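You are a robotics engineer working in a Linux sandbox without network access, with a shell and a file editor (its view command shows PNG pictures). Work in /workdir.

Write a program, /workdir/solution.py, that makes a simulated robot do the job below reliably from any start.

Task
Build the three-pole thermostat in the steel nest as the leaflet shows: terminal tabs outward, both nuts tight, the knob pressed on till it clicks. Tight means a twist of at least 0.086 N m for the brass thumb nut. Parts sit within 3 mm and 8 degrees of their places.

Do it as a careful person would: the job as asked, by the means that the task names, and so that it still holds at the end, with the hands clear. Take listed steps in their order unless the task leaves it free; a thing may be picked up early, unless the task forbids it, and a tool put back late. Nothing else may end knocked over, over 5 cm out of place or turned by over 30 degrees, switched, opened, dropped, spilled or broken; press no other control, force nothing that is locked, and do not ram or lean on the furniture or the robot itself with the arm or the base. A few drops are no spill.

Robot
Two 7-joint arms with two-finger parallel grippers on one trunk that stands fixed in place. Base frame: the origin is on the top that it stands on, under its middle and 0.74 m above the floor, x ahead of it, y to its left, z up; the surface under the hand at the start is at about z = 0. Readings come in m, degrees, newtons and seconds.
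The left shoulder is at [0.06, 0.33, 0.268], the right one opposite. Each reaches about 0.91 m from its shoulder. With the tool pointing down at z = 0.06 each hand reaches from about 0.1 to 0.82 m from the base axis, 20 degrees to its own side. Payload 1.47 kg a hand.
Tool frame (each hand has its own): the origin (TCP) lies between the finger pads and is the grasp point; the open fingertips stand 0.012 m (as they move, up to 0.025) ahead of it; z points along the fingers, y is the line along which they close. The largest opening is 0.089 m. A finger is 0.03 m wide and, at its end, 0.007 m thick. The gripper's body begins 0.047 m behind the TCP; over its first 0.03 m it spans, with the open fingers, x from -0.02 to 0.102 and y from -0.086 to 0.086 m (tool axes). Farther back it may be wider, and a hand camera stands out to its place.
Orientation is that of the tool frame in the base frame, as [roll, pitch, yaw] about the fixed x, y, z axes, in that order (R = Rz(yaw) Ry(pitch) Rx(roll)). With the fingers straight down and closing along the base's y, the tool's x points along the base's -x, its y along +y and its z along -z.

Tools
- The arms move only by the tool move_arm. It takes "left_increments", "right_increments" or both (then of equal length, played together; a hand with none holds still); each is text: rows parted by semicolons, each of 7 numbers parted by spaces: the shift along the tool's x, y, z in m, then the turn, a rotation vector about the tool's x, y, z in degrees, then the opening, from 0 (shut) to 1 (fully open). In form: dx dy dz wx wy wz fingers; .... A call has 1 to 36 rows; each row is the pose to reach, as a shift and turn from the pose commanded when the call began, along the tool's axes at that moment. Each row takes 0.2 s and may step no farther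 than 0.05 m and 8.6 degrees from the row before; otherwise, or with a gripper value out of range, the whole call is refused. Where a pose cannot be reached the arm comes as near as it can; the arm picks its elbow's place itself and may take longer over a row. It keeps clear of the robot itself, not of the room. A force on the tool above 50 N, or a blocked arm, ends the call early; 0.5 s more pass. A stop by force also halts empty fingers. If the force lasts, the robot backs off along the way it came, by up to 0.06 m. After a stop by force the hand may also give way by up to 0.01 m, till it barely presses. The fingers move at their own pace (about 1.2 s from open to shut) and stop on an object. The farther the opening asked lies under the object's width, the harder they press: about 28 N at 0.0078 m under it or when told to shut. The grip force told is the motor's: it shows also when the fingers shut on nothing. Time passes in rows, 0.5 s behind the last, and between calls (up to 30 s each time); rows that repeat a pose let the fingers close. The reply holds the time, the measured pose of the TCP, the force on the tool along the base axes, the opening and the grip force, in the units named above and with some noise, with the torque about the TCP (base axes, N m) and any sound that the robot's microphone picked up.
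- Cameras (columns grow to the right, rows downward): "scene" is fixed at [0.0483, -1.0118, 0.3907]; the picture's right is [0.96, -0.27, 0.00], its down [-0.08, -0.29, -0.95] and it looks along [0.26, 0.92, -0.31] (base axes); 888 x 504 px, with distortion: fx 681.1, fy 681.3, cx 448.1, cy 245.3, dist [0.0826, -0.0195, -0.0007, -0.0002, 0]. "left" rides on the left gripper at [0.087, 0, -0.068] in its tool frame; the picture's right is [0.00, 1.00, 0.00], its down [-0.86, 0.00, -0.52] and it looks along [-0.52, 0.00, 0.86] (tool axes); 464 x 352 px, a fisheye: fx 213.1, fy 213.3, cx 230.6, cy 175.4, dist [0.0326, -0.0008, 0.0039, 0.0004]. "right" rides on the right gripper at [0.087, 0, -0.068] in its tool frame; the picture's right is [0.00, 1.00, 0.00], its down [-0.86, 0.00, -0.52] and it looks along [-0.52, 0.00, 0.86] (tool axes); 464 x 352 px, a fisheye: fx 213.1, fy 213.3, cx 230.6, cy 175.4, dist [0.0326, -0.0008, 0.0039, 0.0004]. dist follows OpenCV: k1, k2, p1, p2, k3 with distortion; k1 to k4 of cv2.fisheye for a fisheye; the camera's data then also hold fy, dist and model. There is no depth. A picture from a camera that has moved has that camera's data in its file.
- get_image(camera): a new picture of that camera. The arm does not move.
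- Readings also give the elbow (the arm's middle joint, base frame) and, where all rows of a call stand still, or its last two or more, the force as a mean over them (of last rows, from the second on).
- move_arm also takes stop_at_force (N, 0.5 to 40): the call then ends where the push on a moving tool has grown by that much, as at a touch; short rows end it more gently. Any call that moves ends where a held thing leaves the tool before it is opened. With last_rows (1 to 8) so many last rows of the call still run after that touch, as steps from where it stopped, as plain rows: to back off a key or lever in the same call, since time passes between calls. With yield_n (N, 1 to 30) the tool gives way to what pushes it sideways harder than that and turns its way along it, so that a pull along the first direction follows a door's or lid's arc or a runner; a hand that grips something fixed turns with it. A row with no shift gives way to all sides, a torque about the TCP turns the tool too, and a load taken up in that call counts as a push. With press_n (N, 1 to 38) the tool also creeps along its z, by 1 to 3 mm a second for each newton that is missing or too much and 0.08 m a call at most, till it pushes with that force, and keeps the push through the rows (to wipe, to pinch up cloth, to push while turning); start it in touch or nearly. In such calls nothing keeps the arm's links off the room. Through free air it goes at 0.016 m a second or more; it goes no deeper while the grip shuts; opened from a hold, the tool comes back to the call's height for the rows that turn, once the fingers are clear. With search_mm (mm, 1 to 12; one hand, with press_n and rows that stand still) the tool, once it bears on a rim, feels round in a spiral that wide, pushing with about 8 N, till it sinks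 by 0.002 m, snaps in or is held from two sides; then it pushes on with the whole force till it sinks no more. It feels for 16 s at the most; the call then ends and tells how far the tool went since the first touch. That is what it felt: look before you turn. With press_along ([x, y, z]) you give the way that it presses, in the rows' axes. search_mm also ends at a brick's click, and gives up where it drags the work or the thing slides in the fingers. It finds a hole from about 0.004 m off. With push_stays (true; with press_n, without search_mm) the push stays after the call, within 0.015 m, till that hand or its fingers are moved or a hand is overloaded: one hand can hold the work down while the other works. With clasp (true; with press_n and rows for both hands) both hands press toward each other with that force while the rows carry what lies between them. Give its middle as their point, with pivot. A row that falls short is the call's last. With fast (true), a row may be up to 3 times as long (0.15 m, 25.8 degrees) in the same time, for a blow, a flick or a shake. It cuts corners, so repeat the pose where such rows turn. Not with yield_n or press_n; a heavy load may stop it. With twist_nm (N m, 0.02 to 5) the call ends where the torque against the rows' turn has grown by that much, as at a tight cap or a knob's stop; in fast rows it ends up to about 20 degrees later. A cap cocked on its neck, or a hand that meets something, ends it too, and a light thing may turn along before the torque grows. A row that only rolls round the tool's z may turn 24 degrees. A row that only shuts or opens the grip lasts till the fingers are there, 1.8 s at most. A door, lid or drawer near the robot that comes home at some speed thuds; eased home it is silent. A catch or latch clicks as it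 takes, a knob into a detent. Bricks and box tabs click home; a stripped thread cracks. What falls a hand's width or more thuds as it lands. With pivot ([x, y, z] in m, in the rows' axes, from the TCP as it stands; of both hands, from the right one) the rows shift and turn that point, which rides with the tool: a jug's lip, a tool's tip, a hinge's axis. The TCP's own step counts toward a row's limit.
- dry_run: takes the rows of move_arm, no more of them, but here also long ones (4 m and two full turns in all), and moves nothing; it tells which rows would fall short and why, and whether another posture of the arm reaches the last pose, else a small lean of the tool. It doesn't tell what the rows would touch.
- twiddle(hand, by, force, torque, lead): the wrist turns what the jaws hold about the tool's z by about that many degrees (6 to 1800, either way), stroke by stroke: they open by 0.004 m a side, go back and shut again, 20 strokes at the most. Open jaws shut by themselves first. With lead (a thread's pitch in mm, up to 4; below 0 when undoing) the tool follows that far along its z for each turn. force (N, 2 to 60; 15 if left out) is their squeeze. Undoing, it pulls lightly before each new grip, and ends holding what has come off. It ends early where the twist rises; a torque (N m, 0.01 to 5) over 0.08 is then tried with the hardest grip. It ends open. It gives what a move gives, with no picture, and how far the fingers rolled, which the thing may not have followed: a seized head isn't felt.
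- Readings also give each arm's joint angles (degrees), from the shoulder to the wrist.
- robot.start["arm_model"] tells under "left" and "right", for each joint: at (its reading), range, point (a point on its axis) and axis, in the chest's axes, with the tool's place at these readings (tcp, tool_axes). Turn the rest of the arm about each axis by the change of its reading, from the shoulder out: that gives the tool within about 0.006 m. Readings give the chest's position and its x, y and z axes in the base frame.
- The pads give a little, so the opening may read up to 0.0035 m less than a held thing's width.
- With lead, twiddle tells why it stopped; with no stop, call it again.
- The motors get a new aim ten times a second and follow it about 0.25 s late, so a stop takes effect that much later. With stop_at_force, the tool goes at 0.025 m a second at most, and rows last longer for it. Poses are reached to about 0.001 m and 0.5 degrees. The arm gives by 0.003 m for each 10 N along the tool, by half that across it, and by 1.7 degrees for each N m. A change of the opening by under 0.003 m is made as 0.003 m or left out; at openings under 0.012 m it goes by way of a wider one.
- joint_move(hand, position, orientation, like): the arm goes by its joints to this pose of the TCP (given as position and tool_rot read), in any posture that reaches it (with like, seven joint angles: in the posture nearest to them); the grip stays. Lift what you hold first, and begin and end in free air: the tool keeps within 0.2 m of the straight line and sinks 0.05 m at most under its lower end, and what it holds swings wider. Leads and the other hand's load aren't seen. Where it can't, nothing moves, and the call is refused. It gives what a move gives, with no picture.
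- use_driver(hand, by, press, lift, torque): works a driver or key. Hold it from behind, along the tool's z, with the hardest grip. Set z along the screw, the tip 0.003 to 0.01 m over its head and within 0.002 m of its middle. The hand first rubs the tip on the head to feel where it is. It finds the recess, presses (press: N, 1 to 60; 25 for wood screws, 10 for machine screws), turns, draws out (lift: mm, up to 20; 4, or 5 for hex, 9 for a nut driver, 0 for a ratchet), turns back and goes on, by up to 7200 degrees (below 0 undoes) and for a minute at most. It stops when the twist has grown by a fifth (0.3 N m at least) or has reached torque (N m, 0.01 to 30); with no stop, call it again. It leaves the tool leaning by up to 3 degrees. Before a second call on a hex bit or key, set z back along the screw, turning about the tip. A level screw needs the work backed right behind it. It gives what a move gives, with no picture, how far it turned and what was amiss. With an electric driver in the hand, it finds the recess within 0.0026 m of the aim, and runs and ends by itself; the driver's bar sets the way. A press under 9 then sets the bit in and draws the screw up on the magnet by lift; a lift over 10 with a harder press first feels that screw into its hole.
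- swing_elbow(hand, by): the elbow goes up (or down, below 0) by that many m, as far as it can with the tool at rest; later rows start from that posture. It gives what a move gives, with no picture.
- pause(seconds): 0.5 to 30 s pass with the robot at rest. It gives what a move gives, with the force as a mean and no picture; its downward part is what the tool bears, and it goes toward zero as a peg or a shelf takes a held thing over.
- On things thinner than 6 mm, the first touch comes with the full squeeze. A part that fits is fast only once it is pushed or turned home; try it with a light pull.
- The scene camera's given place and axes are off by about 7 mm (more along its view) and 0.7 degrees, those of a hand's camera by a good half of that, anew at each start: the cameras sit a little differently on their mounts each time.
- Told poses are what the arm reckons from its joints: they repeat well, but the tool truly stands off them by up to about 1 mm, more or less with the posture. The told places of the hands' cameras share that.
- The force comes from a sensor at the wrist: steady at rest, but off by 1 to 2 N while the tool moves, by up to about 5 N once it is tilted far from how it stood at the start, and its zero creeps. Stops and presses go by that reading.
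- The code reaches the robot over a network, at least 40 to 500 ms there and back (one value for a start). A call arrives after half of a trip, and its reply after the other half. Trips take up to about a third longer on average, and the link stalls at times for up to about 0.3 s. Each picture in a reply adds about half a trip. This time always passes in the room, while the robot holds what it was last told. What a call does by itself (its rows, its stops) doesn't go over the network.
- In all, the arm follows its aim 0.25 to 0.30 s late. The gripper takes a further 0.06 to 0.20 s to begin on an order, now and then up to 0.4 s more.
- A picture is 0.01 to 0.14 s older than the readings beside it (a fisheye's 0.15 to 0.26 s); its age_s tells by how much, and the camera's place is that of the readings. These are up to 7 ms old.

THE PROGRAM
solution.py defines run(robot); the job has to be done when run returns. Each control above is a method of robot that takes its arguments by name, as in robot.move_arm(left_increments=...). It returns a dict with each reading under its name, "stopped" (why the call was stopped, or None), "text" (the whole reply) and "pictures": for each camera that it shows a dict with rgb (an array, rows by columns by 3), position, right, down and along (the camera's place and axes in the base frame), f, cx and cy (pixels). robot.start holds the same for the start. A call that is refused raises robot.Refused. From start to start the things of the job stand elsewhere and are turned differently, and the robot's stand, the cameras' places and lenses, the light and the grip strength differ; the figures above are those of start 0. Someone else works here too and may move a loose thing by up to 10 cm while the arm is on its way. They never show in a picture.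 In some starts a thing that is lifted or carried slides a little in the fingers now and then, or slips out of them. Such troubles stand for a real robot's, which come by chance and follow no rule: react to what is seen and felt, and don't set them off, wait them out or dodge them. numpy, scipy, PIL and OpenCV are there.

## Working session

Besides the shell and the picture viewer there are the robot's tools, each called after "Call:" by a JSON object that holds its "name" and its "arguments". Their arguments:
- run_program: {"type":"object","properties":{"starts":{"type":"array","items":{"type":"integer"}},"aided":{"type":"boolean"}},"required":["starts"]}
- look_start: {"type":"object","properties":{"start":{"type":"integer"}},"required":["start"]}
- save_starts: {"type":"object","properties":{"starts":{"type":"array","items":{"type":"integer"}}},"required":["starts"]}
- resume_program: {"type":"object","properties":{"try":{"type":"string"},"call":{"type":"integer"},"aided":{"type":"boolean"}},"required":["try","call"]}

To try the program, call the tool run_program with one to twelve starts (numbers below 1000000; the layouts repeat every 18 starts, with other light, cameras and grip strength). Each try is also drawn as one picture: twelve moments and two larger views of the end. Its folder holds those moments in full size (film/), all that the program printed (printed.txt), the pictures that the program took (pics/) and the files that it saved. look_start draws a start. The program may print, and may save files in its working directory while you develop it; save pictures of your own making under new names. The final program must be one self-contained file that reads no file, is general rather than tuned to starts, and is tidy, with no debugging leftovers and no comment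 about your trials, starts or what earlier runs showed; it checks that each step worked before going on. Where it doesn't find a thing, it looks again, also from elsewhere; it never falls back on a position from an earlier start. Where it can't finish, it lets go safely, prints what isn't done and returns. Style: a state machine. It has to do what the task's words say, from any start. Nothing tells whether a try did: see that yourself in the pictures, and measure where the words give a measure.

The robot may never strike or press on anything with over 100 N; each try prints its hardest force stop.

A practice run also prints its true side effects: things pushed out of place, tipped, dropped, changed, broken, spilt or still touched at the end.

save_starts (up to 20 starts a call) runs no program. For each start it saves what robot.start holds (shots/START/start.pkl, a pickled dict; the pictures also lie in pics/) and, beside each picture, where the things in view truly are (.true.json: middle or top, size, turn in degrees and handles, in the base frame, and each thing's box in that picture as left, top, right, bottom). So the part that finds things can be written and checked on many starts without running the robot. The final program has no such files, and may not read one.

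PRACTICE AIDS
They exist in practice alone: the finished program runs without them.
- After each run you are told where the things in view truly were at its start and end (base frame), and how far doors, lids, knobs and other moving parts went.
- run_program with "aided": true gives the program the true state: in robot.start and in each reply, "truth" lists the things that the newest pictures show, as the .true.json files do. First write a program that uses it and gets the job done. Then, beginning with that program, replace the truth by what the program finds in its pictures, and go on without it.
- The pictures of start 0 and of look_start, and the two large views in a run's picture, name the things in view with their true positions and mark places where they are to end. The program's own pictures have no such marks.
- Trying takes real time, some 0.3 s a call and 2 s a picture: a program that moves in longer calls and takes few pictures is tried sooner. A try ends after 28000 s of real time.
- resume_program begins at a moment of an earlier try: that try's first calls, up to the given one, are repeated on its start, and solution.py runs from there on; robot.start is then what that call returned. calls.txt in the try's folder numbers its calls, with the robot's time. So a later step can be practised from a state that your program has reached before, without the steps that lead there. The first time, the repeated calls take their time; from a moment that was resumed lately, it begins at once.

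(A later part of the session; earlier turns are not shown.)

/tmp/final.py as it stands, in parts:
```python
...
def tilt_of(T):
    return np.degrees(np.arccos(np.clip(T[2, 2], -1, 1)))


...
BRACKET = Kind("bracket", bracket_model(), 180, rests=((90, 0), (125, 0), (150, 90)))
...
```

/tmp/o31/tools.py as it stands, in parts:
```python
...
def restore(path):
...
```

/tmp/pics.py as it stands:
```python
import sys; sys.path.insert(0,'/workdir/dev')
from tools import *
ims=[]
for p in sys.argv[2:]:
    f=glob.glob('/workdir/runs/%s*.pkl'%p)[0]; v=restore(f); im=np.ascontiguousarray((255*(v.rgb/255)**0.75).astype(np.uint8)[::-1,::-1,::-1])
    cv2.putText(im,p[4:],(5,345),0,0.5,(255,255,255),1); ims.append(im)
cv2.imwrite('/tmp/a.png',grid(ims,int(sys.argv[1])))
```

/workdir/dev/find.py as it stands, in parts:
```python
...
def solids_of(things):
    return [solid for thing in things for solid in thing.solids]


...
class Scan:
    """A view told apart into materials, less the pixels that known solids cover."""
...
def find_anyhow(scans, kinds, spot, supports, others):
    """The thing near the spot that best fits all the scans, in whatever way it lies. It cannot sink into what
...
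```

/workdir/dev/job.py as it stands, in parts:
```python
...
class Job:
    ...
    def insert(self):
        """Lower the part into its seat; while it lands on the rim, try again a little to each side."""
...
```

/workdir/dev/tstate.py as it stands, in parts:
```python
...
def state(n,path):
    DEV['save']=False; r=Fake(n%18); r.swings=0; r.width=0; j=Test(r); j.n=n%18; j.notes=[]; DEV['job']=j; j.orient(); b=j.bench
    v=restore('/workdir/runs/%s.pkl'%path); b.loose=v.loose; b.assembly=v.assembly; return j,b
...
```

```bash
cd /workdir/dev; cat tstudy.py xmid.py steps.py; cat /tmp/sl.sh; ls ../runs | tail -20
```

```text
from tstate import *
from multiprocessing import Pool
import re,os
PLAN=os.environ.get('PLAN')
def cases(run):
    out=[]
    for f in sorted(glob.glob(f'/workdir/runs/{run}_start*/log.txt')):
        pics=[]; kind=None
        for l in open(f):
            m=re.search(r'== (\w+) (.*)',l)
            if m:
                if m.group(1)=='inspect': pics=[]
                name=m.group(2).strip(); kind=[s.kind.name for s in STEPS if s.name==name]
            m=re.search(r'picture (\S+)',l)
            if m: pics.append(m.group(1))
            m=re.search(r'studied \[(.*?)\] (\d) (.*)',l)
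            if m and int(m.group(2)): out.append((f.split('/')[3],int(l.split()[0]),np.array(m.group(1).split(),float),pics[-int(m.group(2)):],kind[0],m.group(3)[:36]))
    return out
def truth_near(d,pics,spot):
    T={}
    for p in pics:
        for t in restore(f'/workdir/runs/{d}/{p}.pkl').truth or []: T[t['name'],tuple(np.round(t['centre'],2))]=t
    return [(t['name'].split()[-1][:4],(np.array(t['centre'])*1000).round().astype(int).tolist(),t.get('tilt',0)) for t in T.values() if np.linalg.norm(np.array(t['centre'][:2])*1000-spot[:2])<70 and t['name'].split()[-1] in('body','yoke','capsule','bracket','nut','knob')]
def work(c):
    d,call,spot,pics,kind,old=c; n=int(d.split('start')[1]); j,b=state(n,f'{d}/{pics[-1]}')
    views=[restore(f'/workdir/runs/{d}/{p}.pkl') for p in pics]; t0=time.time()
    b.furniture=views[-1].furniture; before=list(b.loose); b.upset(KINDS[kind],spot)
    b.study(spot,KINDS[kind],views); new=[t for t in b.loose if t not in before]
    txt='%s %d %s %s old %s NEW %s true %s %.0fs'%(d[9:],call,pics[0][:3],spot.round().astype(int).tolist(),old,[(t.kind.name[:4],t.middle.round().astype(int).tolist(),round(tilt_of(t.pose)),round(t.score,2)) for t in new],truth_near(d,pics,spot),time.time()-t0)
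    if new and PLAN: t0=time.time(); b.furniture_cloud=surface(b.furniture,18.0); txt=txt.split(' old ')[0]+' NEW'+txt.split(' NEW')[1].split(' true')[0]+' PLAN %s %.0fs'%(tell(b.plan(step_for(new[0].kind),new)),time.time()-t0)
    ims=[overlay(w,new[0].solids if new else placed([box('mat',span(90),span(90),(0,1))],frame(spot)),solids_of(b.assembly),200) for w in views]
    while len(ims)<3: ims.append(np.zeros_like(ims[0]))
    cv2.putText(ims[0],'%s/%d'%(d[9:],call),(2,12),0,0.45,(255,255,255),1)
    return txt.replace("'",""),ims
if __name__=='__main__':
    cv2.setNumThreads(1); cs=cases(sys.argv[1])
    if len(sys.argv)==2:
        for c in cs: print(('%s %d %s %s %s %s %s'%(c[0][9:],c[1],c[3][0][:3],c[2].round().astype(int).tolist(),c[4][:4],c[5][:30],truth_near(c[0],c[3],c[2]))).replace("'",""))
    else:
        cs=[c for c in cs if '%s/%d'%(c[0][9:],c[1]) in sys.argv[2:] or c[0][9:] in sys.argv[2:]]; R=[]
        with Pool(2) as p:
            for t,ims in p.imap(work,cs): print(t,flush=True); R+=ims
        cv2.imwrite('/tmp/o.png',grid(R,6))
from job import *
class Dropper(Job):
    def carry(self):
        arm, bench, rng = self.arm, self.bench, self.rng
        if self.plan.turn is None:
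            return super().carry()
        log("DONE", self.step.name, dict(self.tries))
        self.tries.clear(); bench.shunned.clear(); bench.suspects.clear()
        if not self.rounds:
            self.todo = self.todo[1:]; self.rounds = 3
            self.plan = self.plan._replace(goal=self.source, turn=None)
            self.bring(arm, raised(self.source @ inv(arm.load.pose), 50), 0)
            arm.feel(raised(self.source @ inv(arm.load.pose), -5), 5); arm.grip(self.plan.opening); arm.load = None
            bench.loose.append(Thing(self.plan.thing.kind, self.source))
            return self.choose
        self.rounds -= 1
        arm.go(raised(arm.aim, rng.uniform(95, 160) - arm.aim[2, 3]))
        way = (bench.nest.place - arm.aim[:3, 3]) * (1, 1, 0); far = np.linalg.norm(way); way = rot(Z, rng.uniform(-30, 30)) @ way / far
        arm.go(frame(way * rng.uniform(0, 0.6) * np.clip(far - 150, 1, 200)) @ arm.aim)
        arm.opening = arm.width + rng.choice([3, 4, 12])
        log("DROPPING", self.step.name, "mid", arm.aim[:3, 3])
        arm.move(line(arm.aim, frame(way * 36) @ arm.aim @ frame(rotation=rot(Z, rng.uniform(-10, 10)) @ rot(Y, rng.uniform(-14, 14))), 14))
        arm.grip(0)
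        return self.recover
    def give_up(self):
        log("give_up", self.step.name, dict(self.tries))
        print("gave up on", self.step.name)
        if self.arm.load:
            return super().give_up()
        self.todo.pop(0); self.bench.shunned.clear(); self.bench.suspects.clear(); self.tries.clear(); self.hints = []; self.rounds = 3
        return self.choose
    def report(self):
        print("stress test over")
def run(robot):
    DEV["file"] = open("log.txt", "w"); DEV["most"] = 5400
    job = Dropper(robot); DEV["job"] = job
    job.rng = np.random.default_rng(int(robot.start["right_joint angles"][0] * 10) % 1000 + 7)
    job.todo = [step_for(k) for k in (CAPSULE, BRACKET, YOKE, BODY)]; job.rounds = 3
    job.run(job.orient)
from space import *

Grip = namedtuple("Grip", "yaws width tip x shift", defaults=(0.0, 0.0))
Grip.__doc__ = "The fingers close along y, turned by a yaw, 'tip' above the foot; the pads stand aside by the shift."
ACROSS, ALONG, ALL_ROUND = (0, 180), (90, 270), tuple(range(0, 360, 15))
NO_GAIN, DRAW_OUT = 400.0, 60.0

Step = namedtuple("Step", "name kind base seat entry grip release short", defaults=(0.0,))
Step.__doc__ = """One part to fit. Its seat is given in the frame of the base, the part that takes it. The last
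'entry' millimetres of its way down are guided, and the fingers may have to let go 'short' of the seat."""

SPARE_GRIPS = {
    BODY: [Grip(ALONG, 82, 4), *(Grip(ALL_ROUND, 8.5, 32, PILLAR_X * side) for side in SIDES)],
    TERMINAL: [Grip(ACROSS, 10, 10), Grip(ALONG, 10, 6)],
    BRIDGE: [Grip(ACROSS, 14, 23), Grip(ALONG, 12, 16)],
    YOKE: [Grip(ACROSS, 24, 2, shift=10 * side) for side in SIDES],
    CAPSULE: [Grip(ALL_ROUND, 32.4, 8.5)],
    BRACKET: [Grip(ALL_ROUND, 6, 16)],
    NUT: [Grip(ALL_ROUND, 16, 2.5, shift=8 * side) for side in SIDES],
    KNOB: [Grip(ALL_ROUND, 28, 13)],
}


def leaflet_steps():
    steps = [Step("switch body", BODY, NEST, frame((0, 0, NEST_TOP)), 7, Grip(ACROSS, 54, 6), 10)]
    for x, y in product((-1, 1, 0), SIDES):
        grip = Grip(ACROSS, 10, 10, shift=7 * x * y) if x else Grip(ACROSS, 10, 12.5)
        seat = frame((PITCH * x, PITCH * y, POCKET_FLOOR), 90 + 90 * y)
        steps.append(Step(f"terminal {len(steps)}", TERMINAL, BODY, seat, 7, grip, 3.5, 0 if x else 4.5))
    for number, x in enumerate((0, 1, -1), 1):
        seat = frame((PITCH * x, 0, POCKET_FLOOR))
        steps.append(Step(f"bridge {number}", BRIDGE, BODY, seat, 7, Grip(ACROSS, 14, 23, shift=5 * x), 3.5))
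    steps += [Step("yoke", YOKE, BODY, frame((0, 0, 39)), 33, Grip(ACROSS, 24, 2), 8),
              Step("capsule", CAPSULE, YOKE, frame((0, 0, 5)), 4, Grip(ACROSS, 32.4, 8.5), 6),
              Step("bracket", BRACKET, BODY, frame((0, 0, 56)), 10, Grip(ACROSS, 40, 2), 8)]
    for number, x in enumerate(SIDES, 1):
        seat = frame((PILLAR_X * x, 0, 8))
        steps.append(Step(f"nut {number}", NUT, BRACKET, seat, 8, Grip(ALL_ROUND, 16, 2.5), 8, 4.9))
    return steps + [Step("knob", KNOB, BRACKET, frame((0, 0, 19.7)), 12, Grip(ALL_ROUND, 28, 6), 10, 1.8)]


def tool_for(grip, yaw, lean=0.0):
    """The tool's pose in the part's frame. A leaning finger takes the part with its lower corner."""
    height, shift = grip.tip + 5.5 * abs(np.sin(np.radians(lean))), 0 if lean else grip.shift
    tip = pointing_down(grip.x * X + shift * rot(Z, yaw % 180) @ X + height * Z, yaw, lean)
    return tip @ frame((11 * np.sign(lean), 0, -fingertip(grip.width)))


def jaw_faces(solid):
    """The pairs of faces by which a solid can be pinched: a frame with y across them, and the half sizes in it."""
    if solid.shape == "box":
        return [(np.roll(solid.pose[:3, :3], k, axis=1), np.roll(solid.half, k)) for k in range(3)]
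    R, (radius, _, half_height) = solid.pose[:3, :3], solid.half
    level = np.degrees(np.arctan2(R[2, 1], R[2, 0]))
    sides = [(R @ rot(Z, level + turn), np.array([2.5, radius, half_height])) for turn in (0, 45, 90, 135)]
    return sides + [(R @ rot(X, 90.0), np.array([0.7 * radius, half_height, 0.7 * radius]))]


def releases(thing, tool):
    """How the part may be put down out of this grip, as (cost, tool's rotation): upright, less tilted or as it is."""
    leans, yaw, options = range(-45, 76, 5), yaw_of(tool @ frame(rotation=rot(X, 180.0))), []
    tools = [pointing_down((0, 0, 0), yaw, lean) for lean in leans]
    poses = [turned @ inv(tool) @ thing.pose for turned in tools]
    ends = ndimage.maximum_filter1d(thing.kind.settled(poses), 3)
    farthest = 40 if thing.kind.small else 75 if thing.kind is CAPSULE else 56
    for lean, turned, pose, end in list(zip(leans, tools, poses, ends))[1:-1]:
        change, fall = apart(tool, turned)[1], abs(tilt_of(pose) - end)
        if end <= max(0, tilt_of(thing.pose) - 30) and fall < farthest:
            options.append((1.5 * fall + (80 + end / 2) * (end > 0) + max(0, lean - 55), turned))
        elif change < 2.6 or lean == 0:
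            options.append((NO_GAIN + change, turned))
    return options


def pinches(thing, obstacles, floor, slack):
    """Grips on a fallen part: their cost, the tool's pose, the width and the part's rotation when it is put down."""
    shifts = np.array(list(product(range(-20, 21), [0], range(-10, 17))), float)
    bulk, *rest = [solid for solid in thing.solids if solid.half.min() > 0.2]
    for (R, half), side, lean in product(jaw_faces(bulk), SIDES, range(-40, 71, 10)):
        across, width = side * R[:, 1], 2 * half[1]
        if abs(across[2]) > 0.65 or not 5 < width < FULL_OPENING - 2.5:
            continue
        across = unit(across * (1, 1, abs(across[2]) > 0.12))
        down = unit(across[2] * across - Z)
        axes = np.stack([np.cross(across, down), across, down], 1)
        tip = frame(bulk.pose[:3, 3], rotation=axes @ rot(Y, lean))
        opening = min(width + slack, FULL_OPENING)
        tool, hand = tip @ frame((0, 0, -fingertip(width))), hand_volume(opening)
        face = (square_grid(0, 4, 2 / 9)[..., [0, 2, 1]] * half).reshape(-1, 3) @ R.T @ tip[:3, :3] - shifts[:, None]
        area = 4 * half[0] * half[2]
        bite = area * np.clip(np.minimum(14 - abs(face[..., 0]), -1 - face[..., 2]) / 2, 0, 1).mean(1)
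        bite *= (1 - np.linalg.norm(shifts - 5 * Z, axis=1) / 200) / min(20, 0.7 * area)
        bite[lowest(placed(hand, tool)) + shifts @ tool[2, :3] < floor + 0.5] = 0
        own = surface(rest, 2.0)
        own = own[abs(apply(inv(tool), own)[:, 1]) > width / 2 + 0.5]
        own = np.concatenate([own + k * down for k in (0, 4, 8)])
        for solids, points in ((hand_volume(width)[:6], own), (hand[:6], obstacles),
                               (knuckle_model(opening), thing.cloud[::3])):
            points = apply(inv(tool), points[gaps(placed(solids, tool), points, 28) < 28])
            usable = np.flatnonzero(bite >= 1)
            room = gaps(solids, (points - shifts[usable, None]).reshape(-1, 3), 1).reshape(len(usable), len(points))
            bite[usable[room.min(1, initial=1) < 0.8]] = 0
        for cost, turned in releases(thing, tool):
            below = apply(turned @ inv(tool), thing.cloud)[:, 2].min() + 0.5 - lowest(placed(hand, turned))
            bites = np.where(shifts @ turned[2, :3] > below, bite, 0)
            if bites.max() >= 1:
                cost += abs(lean) / 4 + 60 * abs(across[2]) + 60 / min(bites.max(), 3)
                yield cost, tool @ frame(shifts[np.argmax(bites)]), width, (turned @ inv(tool) @ thing.pose)[:3, :3]


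def way_out(kind, tool):
    """The tool's poses as it leaves a part. Leaning fingers would lift the capsule by its coil, so they draw out."""
    return [tool, tool @ frame(-DRAW_OUT * Z)] if kind is CAPSULE else [tool]


def can_gain(thing):
    """Whether a fallen part could be brought nearer to upright if it had room all round."""
    return any(cost < NO_GAIN for cost, *_ in pinches(thing, np.zeros((0, 3)), 0, 9))


STEPS = leaflet_steps()


def step_for(kind):
    return next(step for step in STEPS if step.kind is kind)
#!/bin/bash
awk -v a=${2:-0} -v b=${3:-9999} '$1>=a && $1<=b' /workdir/runs/$1/log.txt | grep "studied\|TROUBLE\|DROP\|plan \|give_up\| rolled \|NOT SEATED\|width.*off\| lies \|== drag\|== set_down\|DONE${X:+\|$X}" | sed 's/array//; s/  */ /g; s/^ *\([0-9]*\) [0-9.]* /\1 /; s/stopped in row.*left the tool.*/LEFT TOOL/; s/ tool off.*//; s/, 0, 0.0, 0.0//; s/\(\.[0-9]\)[0-9]*\([] ,]\)/\1\2/g; s/, (\[.*//' | cut -c1-${W:-140}
051_start2
051_start3
051_start5
051_start6
051_start8
051_start9
052_start0
052_start12
052_start17
052_start3
052_start5
052_start9
053_start1
053_start10
053_start12
053_start14
053_start3
053_start4
053_start5
053_start7
```

```bash
cd /workdir/dev; W=170 /tmp/sl.sh 053_start10 195 290; grep -n "def floor_under" -A14 find.py; grep -n "def find_anyhow" -A45 find.py
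```

```text
197 lies [-0.4 -0.2 0. 0. -0. -0.1] 0.9 240
201 width 39.90
204 == set_down bracket
206 ~ move_arm {'stop_at_force': 5} z 31.6 F [-0.2, -0.4, 0.7] w 39.9 ['head pan, tilt: [3.1, 63.5]', "stopped in row 11 (right hand): the force on the tool changed by as
207 plan right brac(449,-156,71|1.00) (40, 2, 0.0, -0.0) 54 cost 8.7 180 [330.4 0.0 68.0 0. 0. 90.0] leans 0.0 0.00
219 studied [ 451.2 -152.6 0. ] 3 ('brac(450,-155,71|0.91)', 0.0
219 plan right brac*(450,-155,71|0.91) (39.6) 48.6 cost 25.0 None [ 449.4 -155.7 0.0 -0.0 -0.1 71.1] leans -0.0 -0.00
222 lies [-0.2 0.3 0. 0. -0. -0.1] 0.9 242
226 width 39.90
229 == set_down bracket
231 ~ move_arm {'stop_at_force': 5} z 30.3 F [0.1, -0.4, 0.4] w 39.9 ['head pan, tilt: [3.1, 63.5]', "stopped in row 10 (right hand): the force on the tool changed by as 
232 plan right brac(449,-156,71|1.00) (40, 2, 0.0, -0.0) 54 cost 2.2 180 [330.4 0.0 68.0 0. 0. 90.0] leans 0.0 -0.00
245 studied [ 449.9 -157.5 0. ] 3 ('brac(450,-156,71|0.93)', 0.0
245 plan right brac*(450,-156,71|0.93) (39.6) 48.6 cost 33.8 None [ 449.4 -155.7 0.1 0.3 0.0 70.9] leans 0.0 0.00
249 lies [ 0.0 0.0 0. 0. 0. -0.1 ] 0.9 236
253 width 39.90
256 == set_down bracket
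258 ~ move_arm {'stop_at_force': 5} z 30.0 F [-0.3, -0.6, 0.3] w 39.9 ['head pan, tilt: [3.1, 63.5]', "stopped in row 11 (right hand): the force on the tool changed by as
259 plan right brac(449,-156,71|1.00) (40, 2, 0.0, -0.0) 54 cost 2.4 180 [330.4 0.0 68.0 0. 0. 90.0] leans 0.0 -0.00
272 studied [ 449. -157.0 0. ] 3 ('brac(449,-156,71|0.94)', 0.0
272 plan right brac*(449,-156,71|0.94) (39.6) 48.6 cost 34.0 None [ 449.4 -155.7 0.2 0.4 0.1 70.9] leans -0.0 -0.00
276 lies [ 0.2 -0.1 0. 0. -0. -0.2] 0.9 235
280 width 39.90
283 == set_down bracket
285 ~ move_arm {'stop_at_force': 5} z 30.3 F [0.7, -0.9, 0.0] w 39.9 ['head pan, tilt: [3.1, 63.5]', "stopped in row 10 (right hand): the force on the tool changed by as 
286 plan right brac(449,-156,71|1.00) (40, 2, 0.0, -0.0) 54 cost 2.4 180 [330.4 0.0 68.0 0. 0. 90.0] leans 0.0 -0.00
131:def floor_under(places, trays):
132-    """The height and material of what bears a thing at each place."""
133-    height, material = np.zeros(places.shape[:-1]), np.full(places.shape[:-1], MAT)
134-    for tray in trays:
135-        bottom = tray.kind.solids[0]
136-        inside = np.all(abs(apply(inv(tray.pose), places)[..., :2]) < bottom.half[:2], axis=-1)
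137-        height[inside], material[inside] = TRAY_FLOOR, bottom.material
138-    return height, material
139-
140-
141-class Scan:
142-    """A view told apart into materials, less the pixels that known solids cover."""
143-
144-    def __init__(self, view, known):
145-        self.view, self.rays = view, view.rays(2)
296:def find_anyhow(scans, kinds, spot, supports, others):
297-    """The thing near the spot that best fits all the scans, in whatever way it lies. It cannot sink into what
298-    bears it, except that a small one may sit in a pocket."""
299-    views, options = [scan.view for scan in scans], []
300-
301-    def best_after(kind, seeds):
302-        floors = [solid for solid in solids_of(supports) if solid.pose[2, 3] < NEST_TOP or not kind.small]
303-        for seed in seeds:
304-            about = frame(apply(seed, kind.middle))
305-            found = fit(views, kind.whole, seed, (2, 2, 2, 8, 8, 8), others, about, (5, 4, 3, 3, 2, 2))
306-            area = np.sum([scan.overlaps(kind, [found.pose], about[:3, 3], kind.reach / 30, 0, supports)
307-                           for scan in scans])
308-            cloud = apply(found.pose, kind.cloud)
309-            afloat = max(0, 1 - 15 * np.mean(np.minimum(gaps(floors, cloud, 0), cloud[:, 2]) < -2.5))
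310-            options.append((Thing(kind, found.pose, afloat * found.quality), max(afloat * area, 1),
311-                            afloat * found.count + 1))
312-        things, areas, counts = zip(*options)
313-        merits = [thing.score / 2 - 0.06 * (tilt_of(thing.pose) > 120) for thing in things]
314-        return things[np.argmax(np.divide(areas, max(areas)) + np.divide(counts, 2 * max(counts)) + merits)]
315-
316-    def turned(thing, turns):
317-        return [thing.pose @ frame(thing.kind.middle - turn @ thing.kind.middle, rotation=turn) for turn in turns]
318-
319-    for kind in kinds:
320-        rises = (-8, -4, 0, 4, 9) if kind.small else np.arange(max(-28, -4 - spot[2]), 29, 4)
321-        for rest in kind.rests:
322-            yaws = range(0, 360 if abs(rest[2, 2]) < 0.99 else kind.period or 1, 15)
323-            poses = [kind.resting(spot, rot(Z, yaw) @ rest) for yaw in yaws]
324-            seeds = matched(scans, kind, poses, 12 + kind.radius / 2, supports, rises)
325-            best = best_after(kind, seeds[:2 if kind.small else 5])
326-    for _ in range(0 if best.kind.small else 2):
327-        nudges = [rot(axis, angle) for axis in (X, Y, Z) for angle in (-16, -8, 8, 16)]
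328-        best = best_after(best.kind, matched(scans, best.kind, turned(best, nudges), 8, supports, range(-8, 9, 2))[:6])
329-        best = best_after(best.kind, turned(best, [rot(Z, turn) for turn in range(15, best.kind.period, 15)]))
330-    turns = [rot(X, flip) @ rot(Z, turn) for flip in (0, 180) for turn in range(0, best.kind.period or 1, 90)]
331-    return best_after(best.kind, turned(best, turns))
```

```bash
cd /workdir/dev; cat parts.py; cat tstate.py
```

```text
from vis import *
from itertools import product

SIDES = (1, -1)
NEST_TOP, POCKET_FLOOR, STUD_TOP = 12.0, 8.0, 72.0
PITCH, PILLAR_X, TRAY_FLOOR = 19.0, 35.0, 4.0


def hole(diameter, z, x=0.0):
    return disc("hole", diameter, (z, z + 0.02), x)


def nest_model():
    solids = [box("steel", span(128), span(89.1), (10, 12), 0.9), box("unknown", span(127.9), span(89), (0, 11))]
    for x, y in product(SIDES, SIDES):
        solids += [box("black", (27.5 * x, 47.5 * x), (27.4 * y, 33.5 * y), (12, 19.1), 1.45),
                   box("black", (41.4 * x, 47.5 * x), (13.5 * y, 33.5 * y), (12, 19.1), 1.45),
                   disc("black", 7, (12, 13), 57 * x, 37 * y)]
    return solids


def tray_model(material, length, width):
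    x, y = length / 2, width / 2
    return [box(material, span(length - 2), span(width - 2), (0, TRAY_FLOOR)),
            *(box(material, span(length), (s * y, s * (y - 8)), (0, 14), 1.9) for s in SIDES),
            *(box(material, (s * x, s * (x - 8)), span(width), (0, 14), 1.9) for s in SIDES)]


def body_model():
    solids = [box("ceramic", span(82), span(54), (14.9, 15)), box("unknown", span(81.9), span(53.9), (0, 14.9))]
    for x in (-PITCH, 0, PITCH):
        solids += [box("hole", span(10.6, x), span(10.6, PITCH * y), (15, 15.02)) for y in SIDES]
        solids += [box("hole", span(12.6, x), span(14.6), (15, 15.02))]
    for x in (-PILLAR_X, PILLAR_X):
        solids += [disc("steel", 8.5, (15, 60.8), x), disc("steel", 5, (60.8, STUD_TOP), x, fillet=0.8)]
    return solids


def terminal_model():
    return [box("brass", span(9.4), span(9.4), (0, 17.8), 1.2), box("brass", span(6.1), (-14.9, -4), (7.8, 8.6)),
            disc("silver", 4.4, (17.5, 18.2))]


def bridge_model():
    return [box("brown", span(12), span(14), (0, 30.8), 1.3), box("copper", span(7.9), span(45.8), (19.5, 20.5)),
            *(disc("silver", 4.6, (20.5, 21), y=PITCH * y) for y in SIDES)]


def yoke_model():
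    return [box("steel", span(86), span(24), (0, 8.8), 0.3), hole(17, 8.8), *(hole(9.8, 8.8, 35 * x) for x in SIDES)]


def capsule_model():
    return [disc("steel", 32.1, (4, 13.3), fillet=0.5), disc("brass", 8, (13.3, 16.3), fillet=0.5),
            disc("unknown", 15, (0, 4)), ring("copper", 93.8, 2.6, (0, 0, 7.2)),
            rod("copper", 4.6, (-25.3, 50.6, 8), (25, 50.6, 8), 0.5), rod("copper", 1.8, (0.7, 16, 6), (3, 45, 6))]


def bracket_model():
    return [box("steel", span(86), span(39.6), (6, 8), 0.3), disc("brass", 12.8, (8, 14)),
            disc("brass", 6.1, (14, 31.5), fillet=0.5), *(hole(5.9, 8, 35 * x) for x in SIDES),
            *(box("unknown", span(85.8), (18 * y, 19.7 * y), (0, 6)) for y in SIDES)]


def nut_model():
    return [disc("brass", 15.3, (0, 9.8), fillet=0.3), hole(5.7, 9.8)]


def knob_model():
    return [disc("black", 40.3, (0, 2.5), fillet=0.3), disc("black", 28.2, (2.5, 18.3), fillet=1.4),
            disc("steel", 20.1, (17.5, 19))]


def fingertip(opening):
    """How far the fingertips stand ahead of the TCP."""
    return np.sqrt(55 ** 2 - (opening / 2 - 9) ** 2) - 30.04


def finger_model(opening):
    end, solids = fingertip(opening) - 2.0, []
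    for s in SIDES:
        y = opening / 2
        solids += [box("finger", span(28.2), (s * y, s * (y + 3)), (end - 37, end + 0.76), 0.2),
                   box("finger", span(33), (s * (y + 1.54), s * (y + 7.14)), (end - 38, end), 0.5),
                   box("finger", span(17.6), (s * (y + 4), s * (y + 14)), (end - 40, end - 9.6), 0.5)]
    return solids


def knuckle_model(opening):
    inner, end = opening / 2 - (5 if opening > 60 else 0), fingertip(opening) - 33
    return [box("unknown", (-40, 38), span(150), (-150, -47)),
            *(box("unknown", span(34), (s * inner, s * (opening / 2 + 45)), (-60, end)) for s in SIDES)]


def hand_volume(opening):
    """The room that the gripper and its camera take up, in the tool's frame."""
    end, y, reach = fingertip(opening) - 1, opening / 2, max(opening / 2 + 42, 58)
    layers = ((16.5, 7.2, 0), (8.8, 14, 8.6), (12, 24, 22), (17.5, reach - y, 33))
    fingers = [box("finger", span(2 * x), (s * y, s * (y + thick)), (-48, end - back))
               for x, thick, back in layers for s in SIDES]
    return fingers + [box("finger", span(40), span(2 * reach), (-77, -47)),
                      box("finger", (20, 104), span(36), (-125, -47)),
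                      box("finger", span(80), span(124), (-150, -77)), disc("finger", 96, (-250, -150))]


def mast_model():
    """The camera mast between the arms."""
    return [disc("unknown", 96, (0, 50)), box("unknown", (-110, 58), span(64), (60, 115)),
            rod("unknown", 46, (0, 0, 100), (-130, 0, 800))]


def column_model(x, y, z):
    """The column under a shoulder."""
    return [disc("unknown", 130, (0, 12), x, y), disc("unknown", 108, (12, 170), x, y),
            disc("unknown", 160, (170, z + 60), x, y)]


def leaflet_model():
    """The leaning leaflet and its foot; the origin is the middle of its lower edge."""
    sheet = placed([box("paper", span(420), (0, 300), (-4, 0))], frame(rotation=rot(X, 55.0)))
    return sheet + [box("unknown", span(420), (3, 190), (0, 4)), box("unknown", span(200), (150, 175), (0, 230))]


def board_model():
    """The board behind the leaflet, in the nest's frame."""
    return [box("unknown", span(1400), (430, 445), (0, 440))]
from fake import *
def state(n,path):
    DEV['save']=False; r=Fake(n%18); r.swings=0; r.width=0; j=Test(r); j.n=n%18; j.notes=[]; DEV['job']=j; j.orient(); b=j.bench
    v=restore('/workdir/runs/%s.pkl'%path); b.loose=v.loose; b.assembly=v.assembly; return j,b
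lean=lambda T: np.degrees(np.arctan2(T[2,0],-T[2,2]))
def tell(plan): return plan and '%s%.0f w%s %.0f>%.0f t%.0f goal %s y%.0f'%(plan.arm.name[0],plan.cost,plan.grip and plan.grip.width,lean(plan.thing.pose@plan.hold),lean(plan.goal@plan.hold),tilt_of(plan.goal),plan.goal[:2,3].round(),yaw_of(plan.goal))
```

```bash
cd /workdir/dev; awk '$1>=204 && $1<=220' ../runs/053_start10/log.txt | grep -v "~" | cut -c1-260; awk '$1>=204 && $1<=220' ../runs/053_start10/log.txt | grep picture
```

```text
 204  625.3 == set_down bracket
 207  632.9 == choose bracket
 207  632.9 yell(406,256,91|0.83) blue(176,181,60|0.81) body(260,398,5|0.94) brid(408,207,86|0.92) term(192,223,-137|0.93) term(147,148,-109|0.92) term(188,124,-124|0.92) term(170,186,-130|0.90) term(232,200,-122|0.90) brid(407,251,91|0.87) term(210,162,-113|0
 207  632.9 == approach bracket
 207  632.9 plan right brac(449,-156,71|1.00) (40, 2, 0.0, -0.0) 54 cost 8.70 180 [330.44   0.06  68.01   0.     0.    90.05] leans 0.00 0.00
 207  632.9 route right [ 449. -156.   74.] [ 449. -156.   77.] [ 26.   6.  -2. 137.   0.  37. 133.]
 210  636.7       picture 037_approach wall 1192 cpu 272
 210  636.7 shown brac(451,-153,72|0.74) (0.91, 0.5, 117)
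 210  636.7 == inspect bracket
 210  636.7 route right [ 450. -156.   77.] [ 431. -169.   77.] [ 24.  -3.   2. 156.  34.   8. 134.]
 211  643.4       q [  2.  -3.  25. 156.  37.  10. 131.]
 212  643.4       picture 038_inspect wall 1209 cpu 276
 212  643.4 route right [ 431. -169.   78.] [ 476. -162.   77.] [ 14.  20.   2. 116.  13.  61.  29.]
 213  650.0       q [ -1.  10.  23. 135.  22.  36.  79.]
 214  653.1       q [ -8.  22.  26. 116.   3.  60.  36.]
 215  653.1       picture 039_inspect wall 1221 cpu 279
 215  653.1 route right [ 476. -162.   77.] [ 447. -127.   77.] [ 35.  13.   0. 127. -24.  51. -48.]
 216  659.0       q [ -3.  20.  31. 121. -19.  57.  -2.]
 217  662.2       q [ -1.  17.  37. 126. -35.  56. -40.]
 217  662.2 posture off by [-36.   4.  37.  -1. -11.   5.   8.] (0.3032888768596449, 0.1000000000000024)
 219  664.1       picture 040_inspect wall 1234 cpu 281
 219  664.1 studied [ 451.21 -152.63    0.  ] 3 ('brac(450,-155,71|0.91)', 0.0, array([ 449.98, -155.46,   12.07]))
 219  664.1 == choose bracket
 219  664.1 yell(406,256,91|0.83) blue(176,181,60|0.81) body(260,398,5|0.94) brid(408,207,86|0.92) term(192,223,-137|0.93) term(147,148,-109|0.92) term(188,124,-124|0.92) term(170,186,-130|0.90) term(232,200,-122|0.90) brid(407,251,91|0.87) term(210,162,-113|0
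 219  664.1 == approach bracket
 219  664.1 plan right brac*(450,-155,71|0.91) (39.6, 0, 0.0, 0.0) 48.60 cost 25.01 None [ 449.47 -155.74    0.08   -0.02   -0.11   71.14] leans -0.00 -0.00
 219  664.1 route right [ 447. -127.   78.] [ 450. -155.   83.] [ 24.   6.   0. 137.  -0.  37. -47.]
 210  636.7       picture 037_approach wall 1192 cpu 272
 212  643.4       picture 038_inspect wall 1209 cpu 276
 215  653.1       picture 039_inspect wall 1221 cpu 279
 219  664.1       picture 040_inspect wall 1234 cpu 281
```

```bash
cd /workdir/dev; sed -n 1,295p find.py
```

```text
from parts import *
from dataclasses import dataclass
from functools import cached_property
from scipy import ndimage

FLOOR = -1
SURE, AWAY_FROM_HOME = 0.62, 0.85


class Probes:
    """Groups of points, each with the material that a picture should show there and a weight."""

    def __init__(self, groups):
        points, materials, weights = zip(*groups)
        self.groups, self.points = groups, np.concatenate(points)
        self.sizes = np.array([len(p) for p in points])
        self.starts = np.cumsum(self.sizes) - self.sizes
        self.material = np.repeat(materials, self.sizes)
        self.weights = np.array(weights) / sum(weights)

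    def fewer(self, stride):
        return Probes([(points[::stride], material, weight) for points, material, weight in self.groups])

    def score(self, likeness, seen):
        """From 0 to 1, how well all groups are borne out; what is out of sight counts as doubtful."""
        share = np.add.reduceat(np.where(seen, likeness, 0.35), self.starts, axis=-1) / self.sizes
        return np.exp(np.log(0.06 + 0.94 * share) @ self.weights)


def square_grid(centre, size, cell):
    """A level grid that reaches so many cells to each side of the centre."""
    ticks = np.arange(-size, size + 1) * cell
    return centre + np.stack([*np.meshgrid(ticks, ticks), np.zeros((len(ticks),) * 2)], -1)


def thinned(points, count):
    return points[np.random.default_rng(0).permutation(len(points))[:count]]


def probes_from_above(solids):
    """Probes on the faces that the solids turn upward, the largest first, and on the floor all round them."""
    radius = np.linalg.norm(surface(solids, 5)[:, :2], axis=1).max() + 10
    ticks, cell = np.linspace(-radius, radius, 120, retstep=True)
    grid = np.stack([*np.meshgrid(ticks, ticks), np.full((120, 120), 10.0)], -1)
    eye = np.array([0, 0, 4000.0])
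    rays = unit(grid - eye).reshape(-1, 3)
    depth, _, number = cast(solids, eye, rays)
    points, number = (eye + depth[:, None] * rays).reshape(grid.shape), number.reshape(120, 120)
    faces = []
    for i, solid in enumerate(solids):
        inset = ndimage.distance_transform_edt(number == i) * cell
        area = np.sum(number == i) * cell ** 2
        if solid.material != UNKNOWN and area > 35:
            face = points[inset > min(2.0, 0.45 * inset.max())]
            faces.append((thinned(face, int(np.clip(0.8 * area ** 0.5, 4, 30))), solid.material, area ** 0.4))
    away, (rows, columns) = ndimage.distance_transform_edt(number < 0, return_indices=True)
    points[..., 2] = points[rows, columns, 2]
    halo = points[(away * cell > 4.5) & (away * cell < 8.5)]
    sectors = np.array_split(halo[np.argsort(np.arctan2(halo[:, 1], halo[:, 0]))], 6)
    weight = sum(face[2] for face in faces) / 7
    return Probes(sorted(faces, key=lambda face: -face[2]) + [(thinned(s, 8), FLOOR, weight) for s in sectors])


class Kind:
    """One sort of thing. It looks the same when turned by 'period' degrees (0: by any angle). 'rests' are the tilts
    and turns in which it may come to lie; a large thing may also lean on another. 'whole' is its model with a
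    colour also for the sides, which show well only when it has fallen over."""

    def __init__(self, name, solids, period, count=1, home="mat", rests=((180, 0),)):
        self.name, self.solids, self.period, self.count = name, solids, period, count
        self.whole = [s._replace(material=solids[0].material) if s.material == UNKNOWN else s for s in solids]
        self.home = MATERIALS.index(home)
        self.cloud = surface(solids, 4.0)
        self.radius = np.linalg.norm(self.cloud[:, :2], axis=1).max()
        self.height, self.small = self.cloud[:, 2].max(), self.radius < 30
        self.middle = Z * np.average([s.pose[2, 3] for s in solids], weights=[np.prod(s.half) for s in solids])
        self.reach = np.linalg.norm(self.cloud - self.middle, axis=1).max()
        leans = [] if self.small else product((35, 60), range(0, period, 90))
        self.rests = [rot(X, tilt) @ rot(Z, turn) for tilt, turn in ((0, 0), *rests, *leans)]
        self.tilts = np.unique([0, 180, *(tilt for tilt, _ in rests)])

    def resting(self, place, rotation):
        """The pose with this rotation in which it touches the floor, with its middle over the place."""
        offset = rotation @ self.middle * (1, 1, 0) + Z * np.min(self.cloud @ rotation[2])
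        return frame(place - offset, rotation=rotation)

    def settled(self, rotations):
        """The tilt at which the thing comes to rest when it is let go in each of the rotations."""
        levers, ups = self.cloud - self.middle, np.array(rotations)[:, 2, :3]
        for _ in range(160):
            foot = levers[np.argmin(ups @ levers.T, axis=1)]
            ups = unit(ups + 0.04 * unit(foot - dot(foot, ups)[:, None] * ups))
        return self.tilts[np.searchsorted(self.tilts, np.degrees(np.arccos(ups[:, 2])) - 6)]

    @cached_property
    def probes(self):
        return probes_from_above(self.solids)


@dataclass(eq=False)
class Thing:
    """A thing at its place; 'score' tells how surely it was seen there and 'pixel' how finely.
    A fallen thing does not stand upright on the mat or in a tray."""
    kind: Kind
    pose: np.ndarray
    score: float = 1.0
    pixel: float = 9.0
    fallen: bool = False

    @property
    def place(self):
        return self.pose[:3, 3]

    @property
    def middle(self):
        return apply(self.pose, self.kind.middle)

    @property
    def solids(self):
        return placed(self.kind.solids, self.pose)

    @property
    def cloud(self):
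        return apply(self.pose, self.kind.cloud)


def solids_of(things):
    return [solid for thing in things for solid in thing.solids]


def floor_under(places, trays):
    """The height and material of what bears a thing at each place."""
    height, material = np.zeros(places.shape[:-1]), np.full(places.shape[:-1], MAT)
    for tray in trays:
        bottom = tray.kind.solids[0]
        inside = np.all(abs(apply(inv(tray.pose), places)[..., :2]) < bottom.half[:2], axis=-1)
        height[inside], material[inside] = TRAY_FLOOR, bottom.material
    return height, material


class Scan:
    """A view told apart into materials, less the pixels that known solids cover."""

    def __init__(self, view, known):
        self.view, self.rays = view, view.rays(2)
        self.free = np.ones(view.rgb.shape[:2], bool)
        self.cover(view.hand + known)
        colours = view.rgb[::2, ::2][(self.rays[..., 2] < -0.6) & self.free[::2, ::2]]
        green = colours[colours[:, 1] > 1.08 * colours[:, [0, 2]].max(1)]
        mat = np.median(green, axis=0) if len(green) > 200 else PALETTE[MAT] - 6
        tint = np.log((cv2.GaussianBlur(view.rgb, (0, 0), 0.6) + 6) / (mat + 6)).astype(np.float32) @ TO_TINT.T
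        misfit = np.stack([np.sum(((tint - m) / s) ** 2, -1) for m, s in zip(TINT_MEAN, TINT_SPREAD)])
        misfit[UNKNOWN] = 14
        likeness = np.exp(-0.25 * (misfit - misfit.min(0)))
        self.likeness = np.array([(layer + cv2.dilate(layer, np.ones((3, 3)))) / 2 for layer in likeness])

    def cover(self, solids):
        hit = cast(solids, self.view.eye, self.rays.reshape(-1, 3))[2].reshape(self.rays.shape[:2]) >= 0
        self.free &= cv2.resize(hit.astype(np.uint8), self.free.shape[::-1], interpolation=cv2.INTER_NEAREST) == 0

    def read(self, points, material):
        """How much the points look like their materials, and which of them are seen at all."""
        pixels, inside = self.view.project(points)
        u, v = (np.where(inside, pixels[..., k] + 0.5, 0).astype(int) for k in (0, 1))
        return self.likeness[material, v, u], inside & self.free[v, u]

    def shows(self, points, reach):
        """Which of the points lie in plain view, steeply below the camera and within the reach."""
        offsets = points - self.view.eye
        distance = np.linalg.norm(offsets, axis=-1)
        return self.read(points, MAT)[1] & (distance < reach) & (offsets[..., 2] < -0.55 * distance)

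    def scores(self, probes, places, yaw, floors):
        """How well the probes are borne out at each of the places."""
        points, halo = places[:, None] + probes.points @ rot(Z, yaw).T, probes.material == FLOOR
        likeness, seen = self.read(points, np.where(halo, floors[:, None], probes.material))
        points[..., 2] = places[:, 2:]
        low, low_seen = self.read(points[:, halo], floors[:, None])
        likeness[:, halo] = np.maximum(likeness[:, halo] * seen[:, halo], low * low_seen)
        seen[:, halo] &= low_seen
        return probes.score(likeness, seen)

    def colour(self, thing, trays):
        """How well the colours bear out a thing; one away from where its kind is kept counts less."""
        floors = floor_under(thing.place[None], trays)[1]
        score = self.scores(thing.kind.probes, thing.place[None], yaw_of(thing.pose), floors)[0]
        return score * (1 if floors[0] == thing.kind.home else AWAY_FROM_HOME)

    def candidates(self, kind, trays, reach):
        """Poses where the colours suit the kind, the likeliest first."""
        (face, material, _), eye = kind.probes.groups[0], self.view.eye
        step = np.clip(kind.radius / 10, 1.8, 6)
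        grid = square_grid(eye, int(min(reach, 1.5 * eye[2]) / step), step)
        grid[..., 2], floors = floor_under(grid, trays)
        likeness, seen = self.read(grid + Z * face[0, 2], material)
        size = 2 * int(np.linalg.norm(face[:, :2], axis=1).min() / step) + 1
        chosen = cv2.dilate((seen & (likeness > 0.5)).astype(np.uint8), np.ones((size, size))) > 0
        chosen[chosen] = self.shows(grid[chosen] + Z * face[0, 2], reach)
        places, floors = grid[chosen], floors[chosen]
        yaws = np.arange(0, max(kind.period, 1), 15 if kind.small else 10, dtype=float)
        for probes, stride, most in ((kind.probes.fewer(3), 2, 120 * kind.count), (kind.probes, 1, None)):
            if not len(places):
                return []
            scores = np.array([self.scores(probes, places, yaw, floors) for yaw in yaws[::stride]])
            order = np.argsort(-scores.max(0))[:most]
            places, floors, scores = places[order], floors[order], scores[:, order]
        best, found = scores.max(0) * np.where(floors == kind.home, 1, AWAY_FROM_HOME), []
        while best.max() > 0.45 and len(found) < kind.count + 3:
            i = np.argmax(best)
            found.append(frame(places[i], yaws[np.argmax(scores[:, i])]))
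            best[np.linalg.norm(places - places[i], axis=1) < 0.8 * kind.radius + 6] = 0
        return found

    def bare(self, points, supports):
        """How much the points look like the mat or the support behind them, and which of them are seen at all."""
        behind = cast(solids_of(supports), self.view.eye, unit(points - self.view.eye).reshape(-1, 3))[1]
        return self.read(points, behind.reshape(points.shape[:-1]))

    def patches(self, kind, supports, reach):
        """Places that show something of the kind's size and material, however it may lie, with a clear outline."""
        eye, bulk = self.view.eye, kind.solids[0]
        grid = square_grid(eye * (1, 1, 0) + 8 * Z, int(min(reach / 1.5, eye[2])), 1.5)
        shown, odd, alike = self.shows(grid, reach), 1 - self.bare(grid, supports)[0], self.read(grid, bulk.material)[0]
        face, middles = np.prod(np.sort(2 * bulk.half)[1:]) / 1.5 ** 2, []
        for marked, least in ((odd, 0.3), (np.minimum(odd, alike), 0.6)):
            labels, count = ndimage.label(ndimage.binary_opening(shown & (marked > 0.6), np.ones((4, 4))))
            for blob in (labels == i for i in range(1, count + 1)):
                if least < blob.sum() / face < 5 and alike[blob].mean() > 0.35:
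                    rim = ndimage.binary_dilation(blob, iterations=3) & ~blob
                    if marked[blob].mean() - np.where(shown, marked, 1)[rim].mean() > 0.34:
                        middles.append(grid[blob].mean(0))
        rays = unit(np.reshape(middles, (-1, 3)) - eye)
        return eye + rays * (cast(solids_of(supports), eye, rays)[0] + 8 / rays[:, 2])[:, None] - 6 * Z

    def overlaps(self, kind, poses, centre, cell, play, supports):
        """How much of the picture each pose explains, for each shift of up to 'play' cells along y and x."""
        eye, size = self.view.eye, int(1.5 * kind.reach / cell)
        grid, rays, result = square_grid(centre, size + play, cell), unit(square_grid(centre, size, cell) - eye), []
        floor, seen = self.bare(grid, supports)
        gains = {s.material: (self.read(grid, s.material)[0] - floor) * seen for s in kind.whole}
        for pose in poses:
            solids = placed(kind.whole, pose)
            depth, material, number = (a.reshape(rays.shape[:2]) for a in cast(solids, eye, rays.reshape(-1, 3)))
            upward = np.zeros(number.shape, bool)
            for i, solid in enumerate(solids):
                upward[number == i] = normals_of(solid, eye + (depth[..., None] * rays)[number == i])[:, 2] > 0.5
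            layers = [(gain, upward & (material == key)) for key, gain in gains.items()]
            layers.append(((0.6 - 0.9 * floor) * seen, (number >= 0) & ~upward))
            result.append(sum(cv2.matchTemplate(gain.astype(np.float32), mask.astype(np.float32), cv2.TM_CCORR)
                              for gain, mask in layers))
        return np.array(result) * cell ** 2

    def examine(self, kind, pose, trays):
        """The thing of this kind that best fits the picture near the pose, scored by its colours and outline."""
        pixel = np.linalg.norm(pose[:3, 3] - self.view.eye) / self.view.focal[0]
        wide = np.clip(kind.radius / 8 / pixel, 3, 10)
        if kind.small:
            pose = matched([self], kind, [pose @ frame(yaw=yaw) for yaw in range(0, kind.period or 1, 10)], 8, trays)[0]
        found = fit([self.view], kind.solids, pose, (3, 3, 0.01, 0.01, 0.01, 6 if kind.period else 0.01),
                    solids_of(trays), reaches=(round(wide), round(0.6 * wide + 1), 3, 2))
        thing = Thing(kind, found.pose, pixel=pixel)
        thing.score = self.colour(thing, trays) ** 0.65 * found.quality ** 0.35
        thing.info = round(self.colour(thing, trays), 2), round(found.quality, 2), int(found.count)  #dev
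        return thing

    def things(self, kinds, trays, reach, guesses=()):
        """The things of these kinds that the view shows; the surest claims its pixels first."""
        found, accepted = [self.examine(thing.kind, thing.pose, trays) for thing in guesses], []
        for kind in kinds:
            found += [self.examine(kind, pose, trays) for pose in self.candidates(kind, trays, reach)]
        self.rejected = found  #dev
        colours = [self.colour(thing, trays) for thing in found]
        for thing, colour in sorted(zip(found, colours), key=lambda pair: -pair[0].score * pair[0].kind.radius ** 0.08):
            if thing.score > SURE and self.colour(thing, trays) > 0.8 * colour:
                accepted.append(thing)
                self.cover(thing.solids[1:] if thing.kind.name.endswith("tray") else thing.solids)
        return accepted


def matched(scans, kind, poses, reach, supports, rises=(0,)):
    """The poses, each shifted as suits it best; the one that explains most of the pictures comes first."""
    centre, view = apply(poses[0], kind.middle), scans[0].view
    cell = max(0.6 * np.linalg.norm(centre - view.eye) / view.focal[0], kind.radius / 30)
    play, totals = int(reach / cell) + 1, 0
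    for scan in scans:
        overlaps, ray = scan.overlaps(kind, poses, centre, cell, play, supports), centre - scan.view.eye
        steps = np.round(np.outer(rises, ray[1::-1]) / ray[2] / cell).astype(int)
        totals = totals + np.stack([np.roll(overlaps, step, axis=(1, 2)) for step in steps], 1)
    options = []
    for pose, total in zip(poses, totals):
        level, row, column = np.unravel_index(np.argmax(total), total.shape)
        options.append((total.max(), frame(((column - play) * cell, (row - play) * cell, rises[level])) @ pose))
    return [pose for _, pose in sorted(options, key=lambda option: -option[0])]
```

```bash
cd /workdir/dev; cat > /tmp/t9.py <<'E'
import sys; sys.path.insert(0,'/workdir/dev')
from tstate import *
j,b=state(10,'053_start10/040_inspect')
views=[restore(f'/workdir/runs/053_start10/{p}.pkl') for p in ('038_inspect','039_inspect','040_inspect')]
b.furniture=views[-1].furniture
spot=np.array([451.2,-152.6,0]); kind=BRACKET
b.loose=[t for t in b.loose if t.kind is not BRACKET]
others, supports = solids_of(b.parts), b.trays + b.assembly
scans=[Scan(v, others+b.furniture+b.columns) for v in views]
t=find_anyhow(scans,[BRACKET],spot,supports,others+solids_of(supports))
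print(t.place,tilt_of(t.pose),t.score,t.middle, BRACKET.middle)
print([(x['name'],x['centre'],x.get('tilt')) for x in views[-1].truth if 'bracket' in x['name']])
E
OMP_NUM_THREADS=1 python /tmp/t9.py; python /tmp/pics.py 4 053_start10/037 053_start10/038 053_start10/039 053_start10/040
```

```text
[ 449.99 -155.5     4.4 ] 0.052514099951668905 0.8820301783264746 [ 449.99 -155.49   12.1 ] [0.  0.  7.7]
[('spindle bracket', [0.45, -0.155, 0.021], 0)]
```

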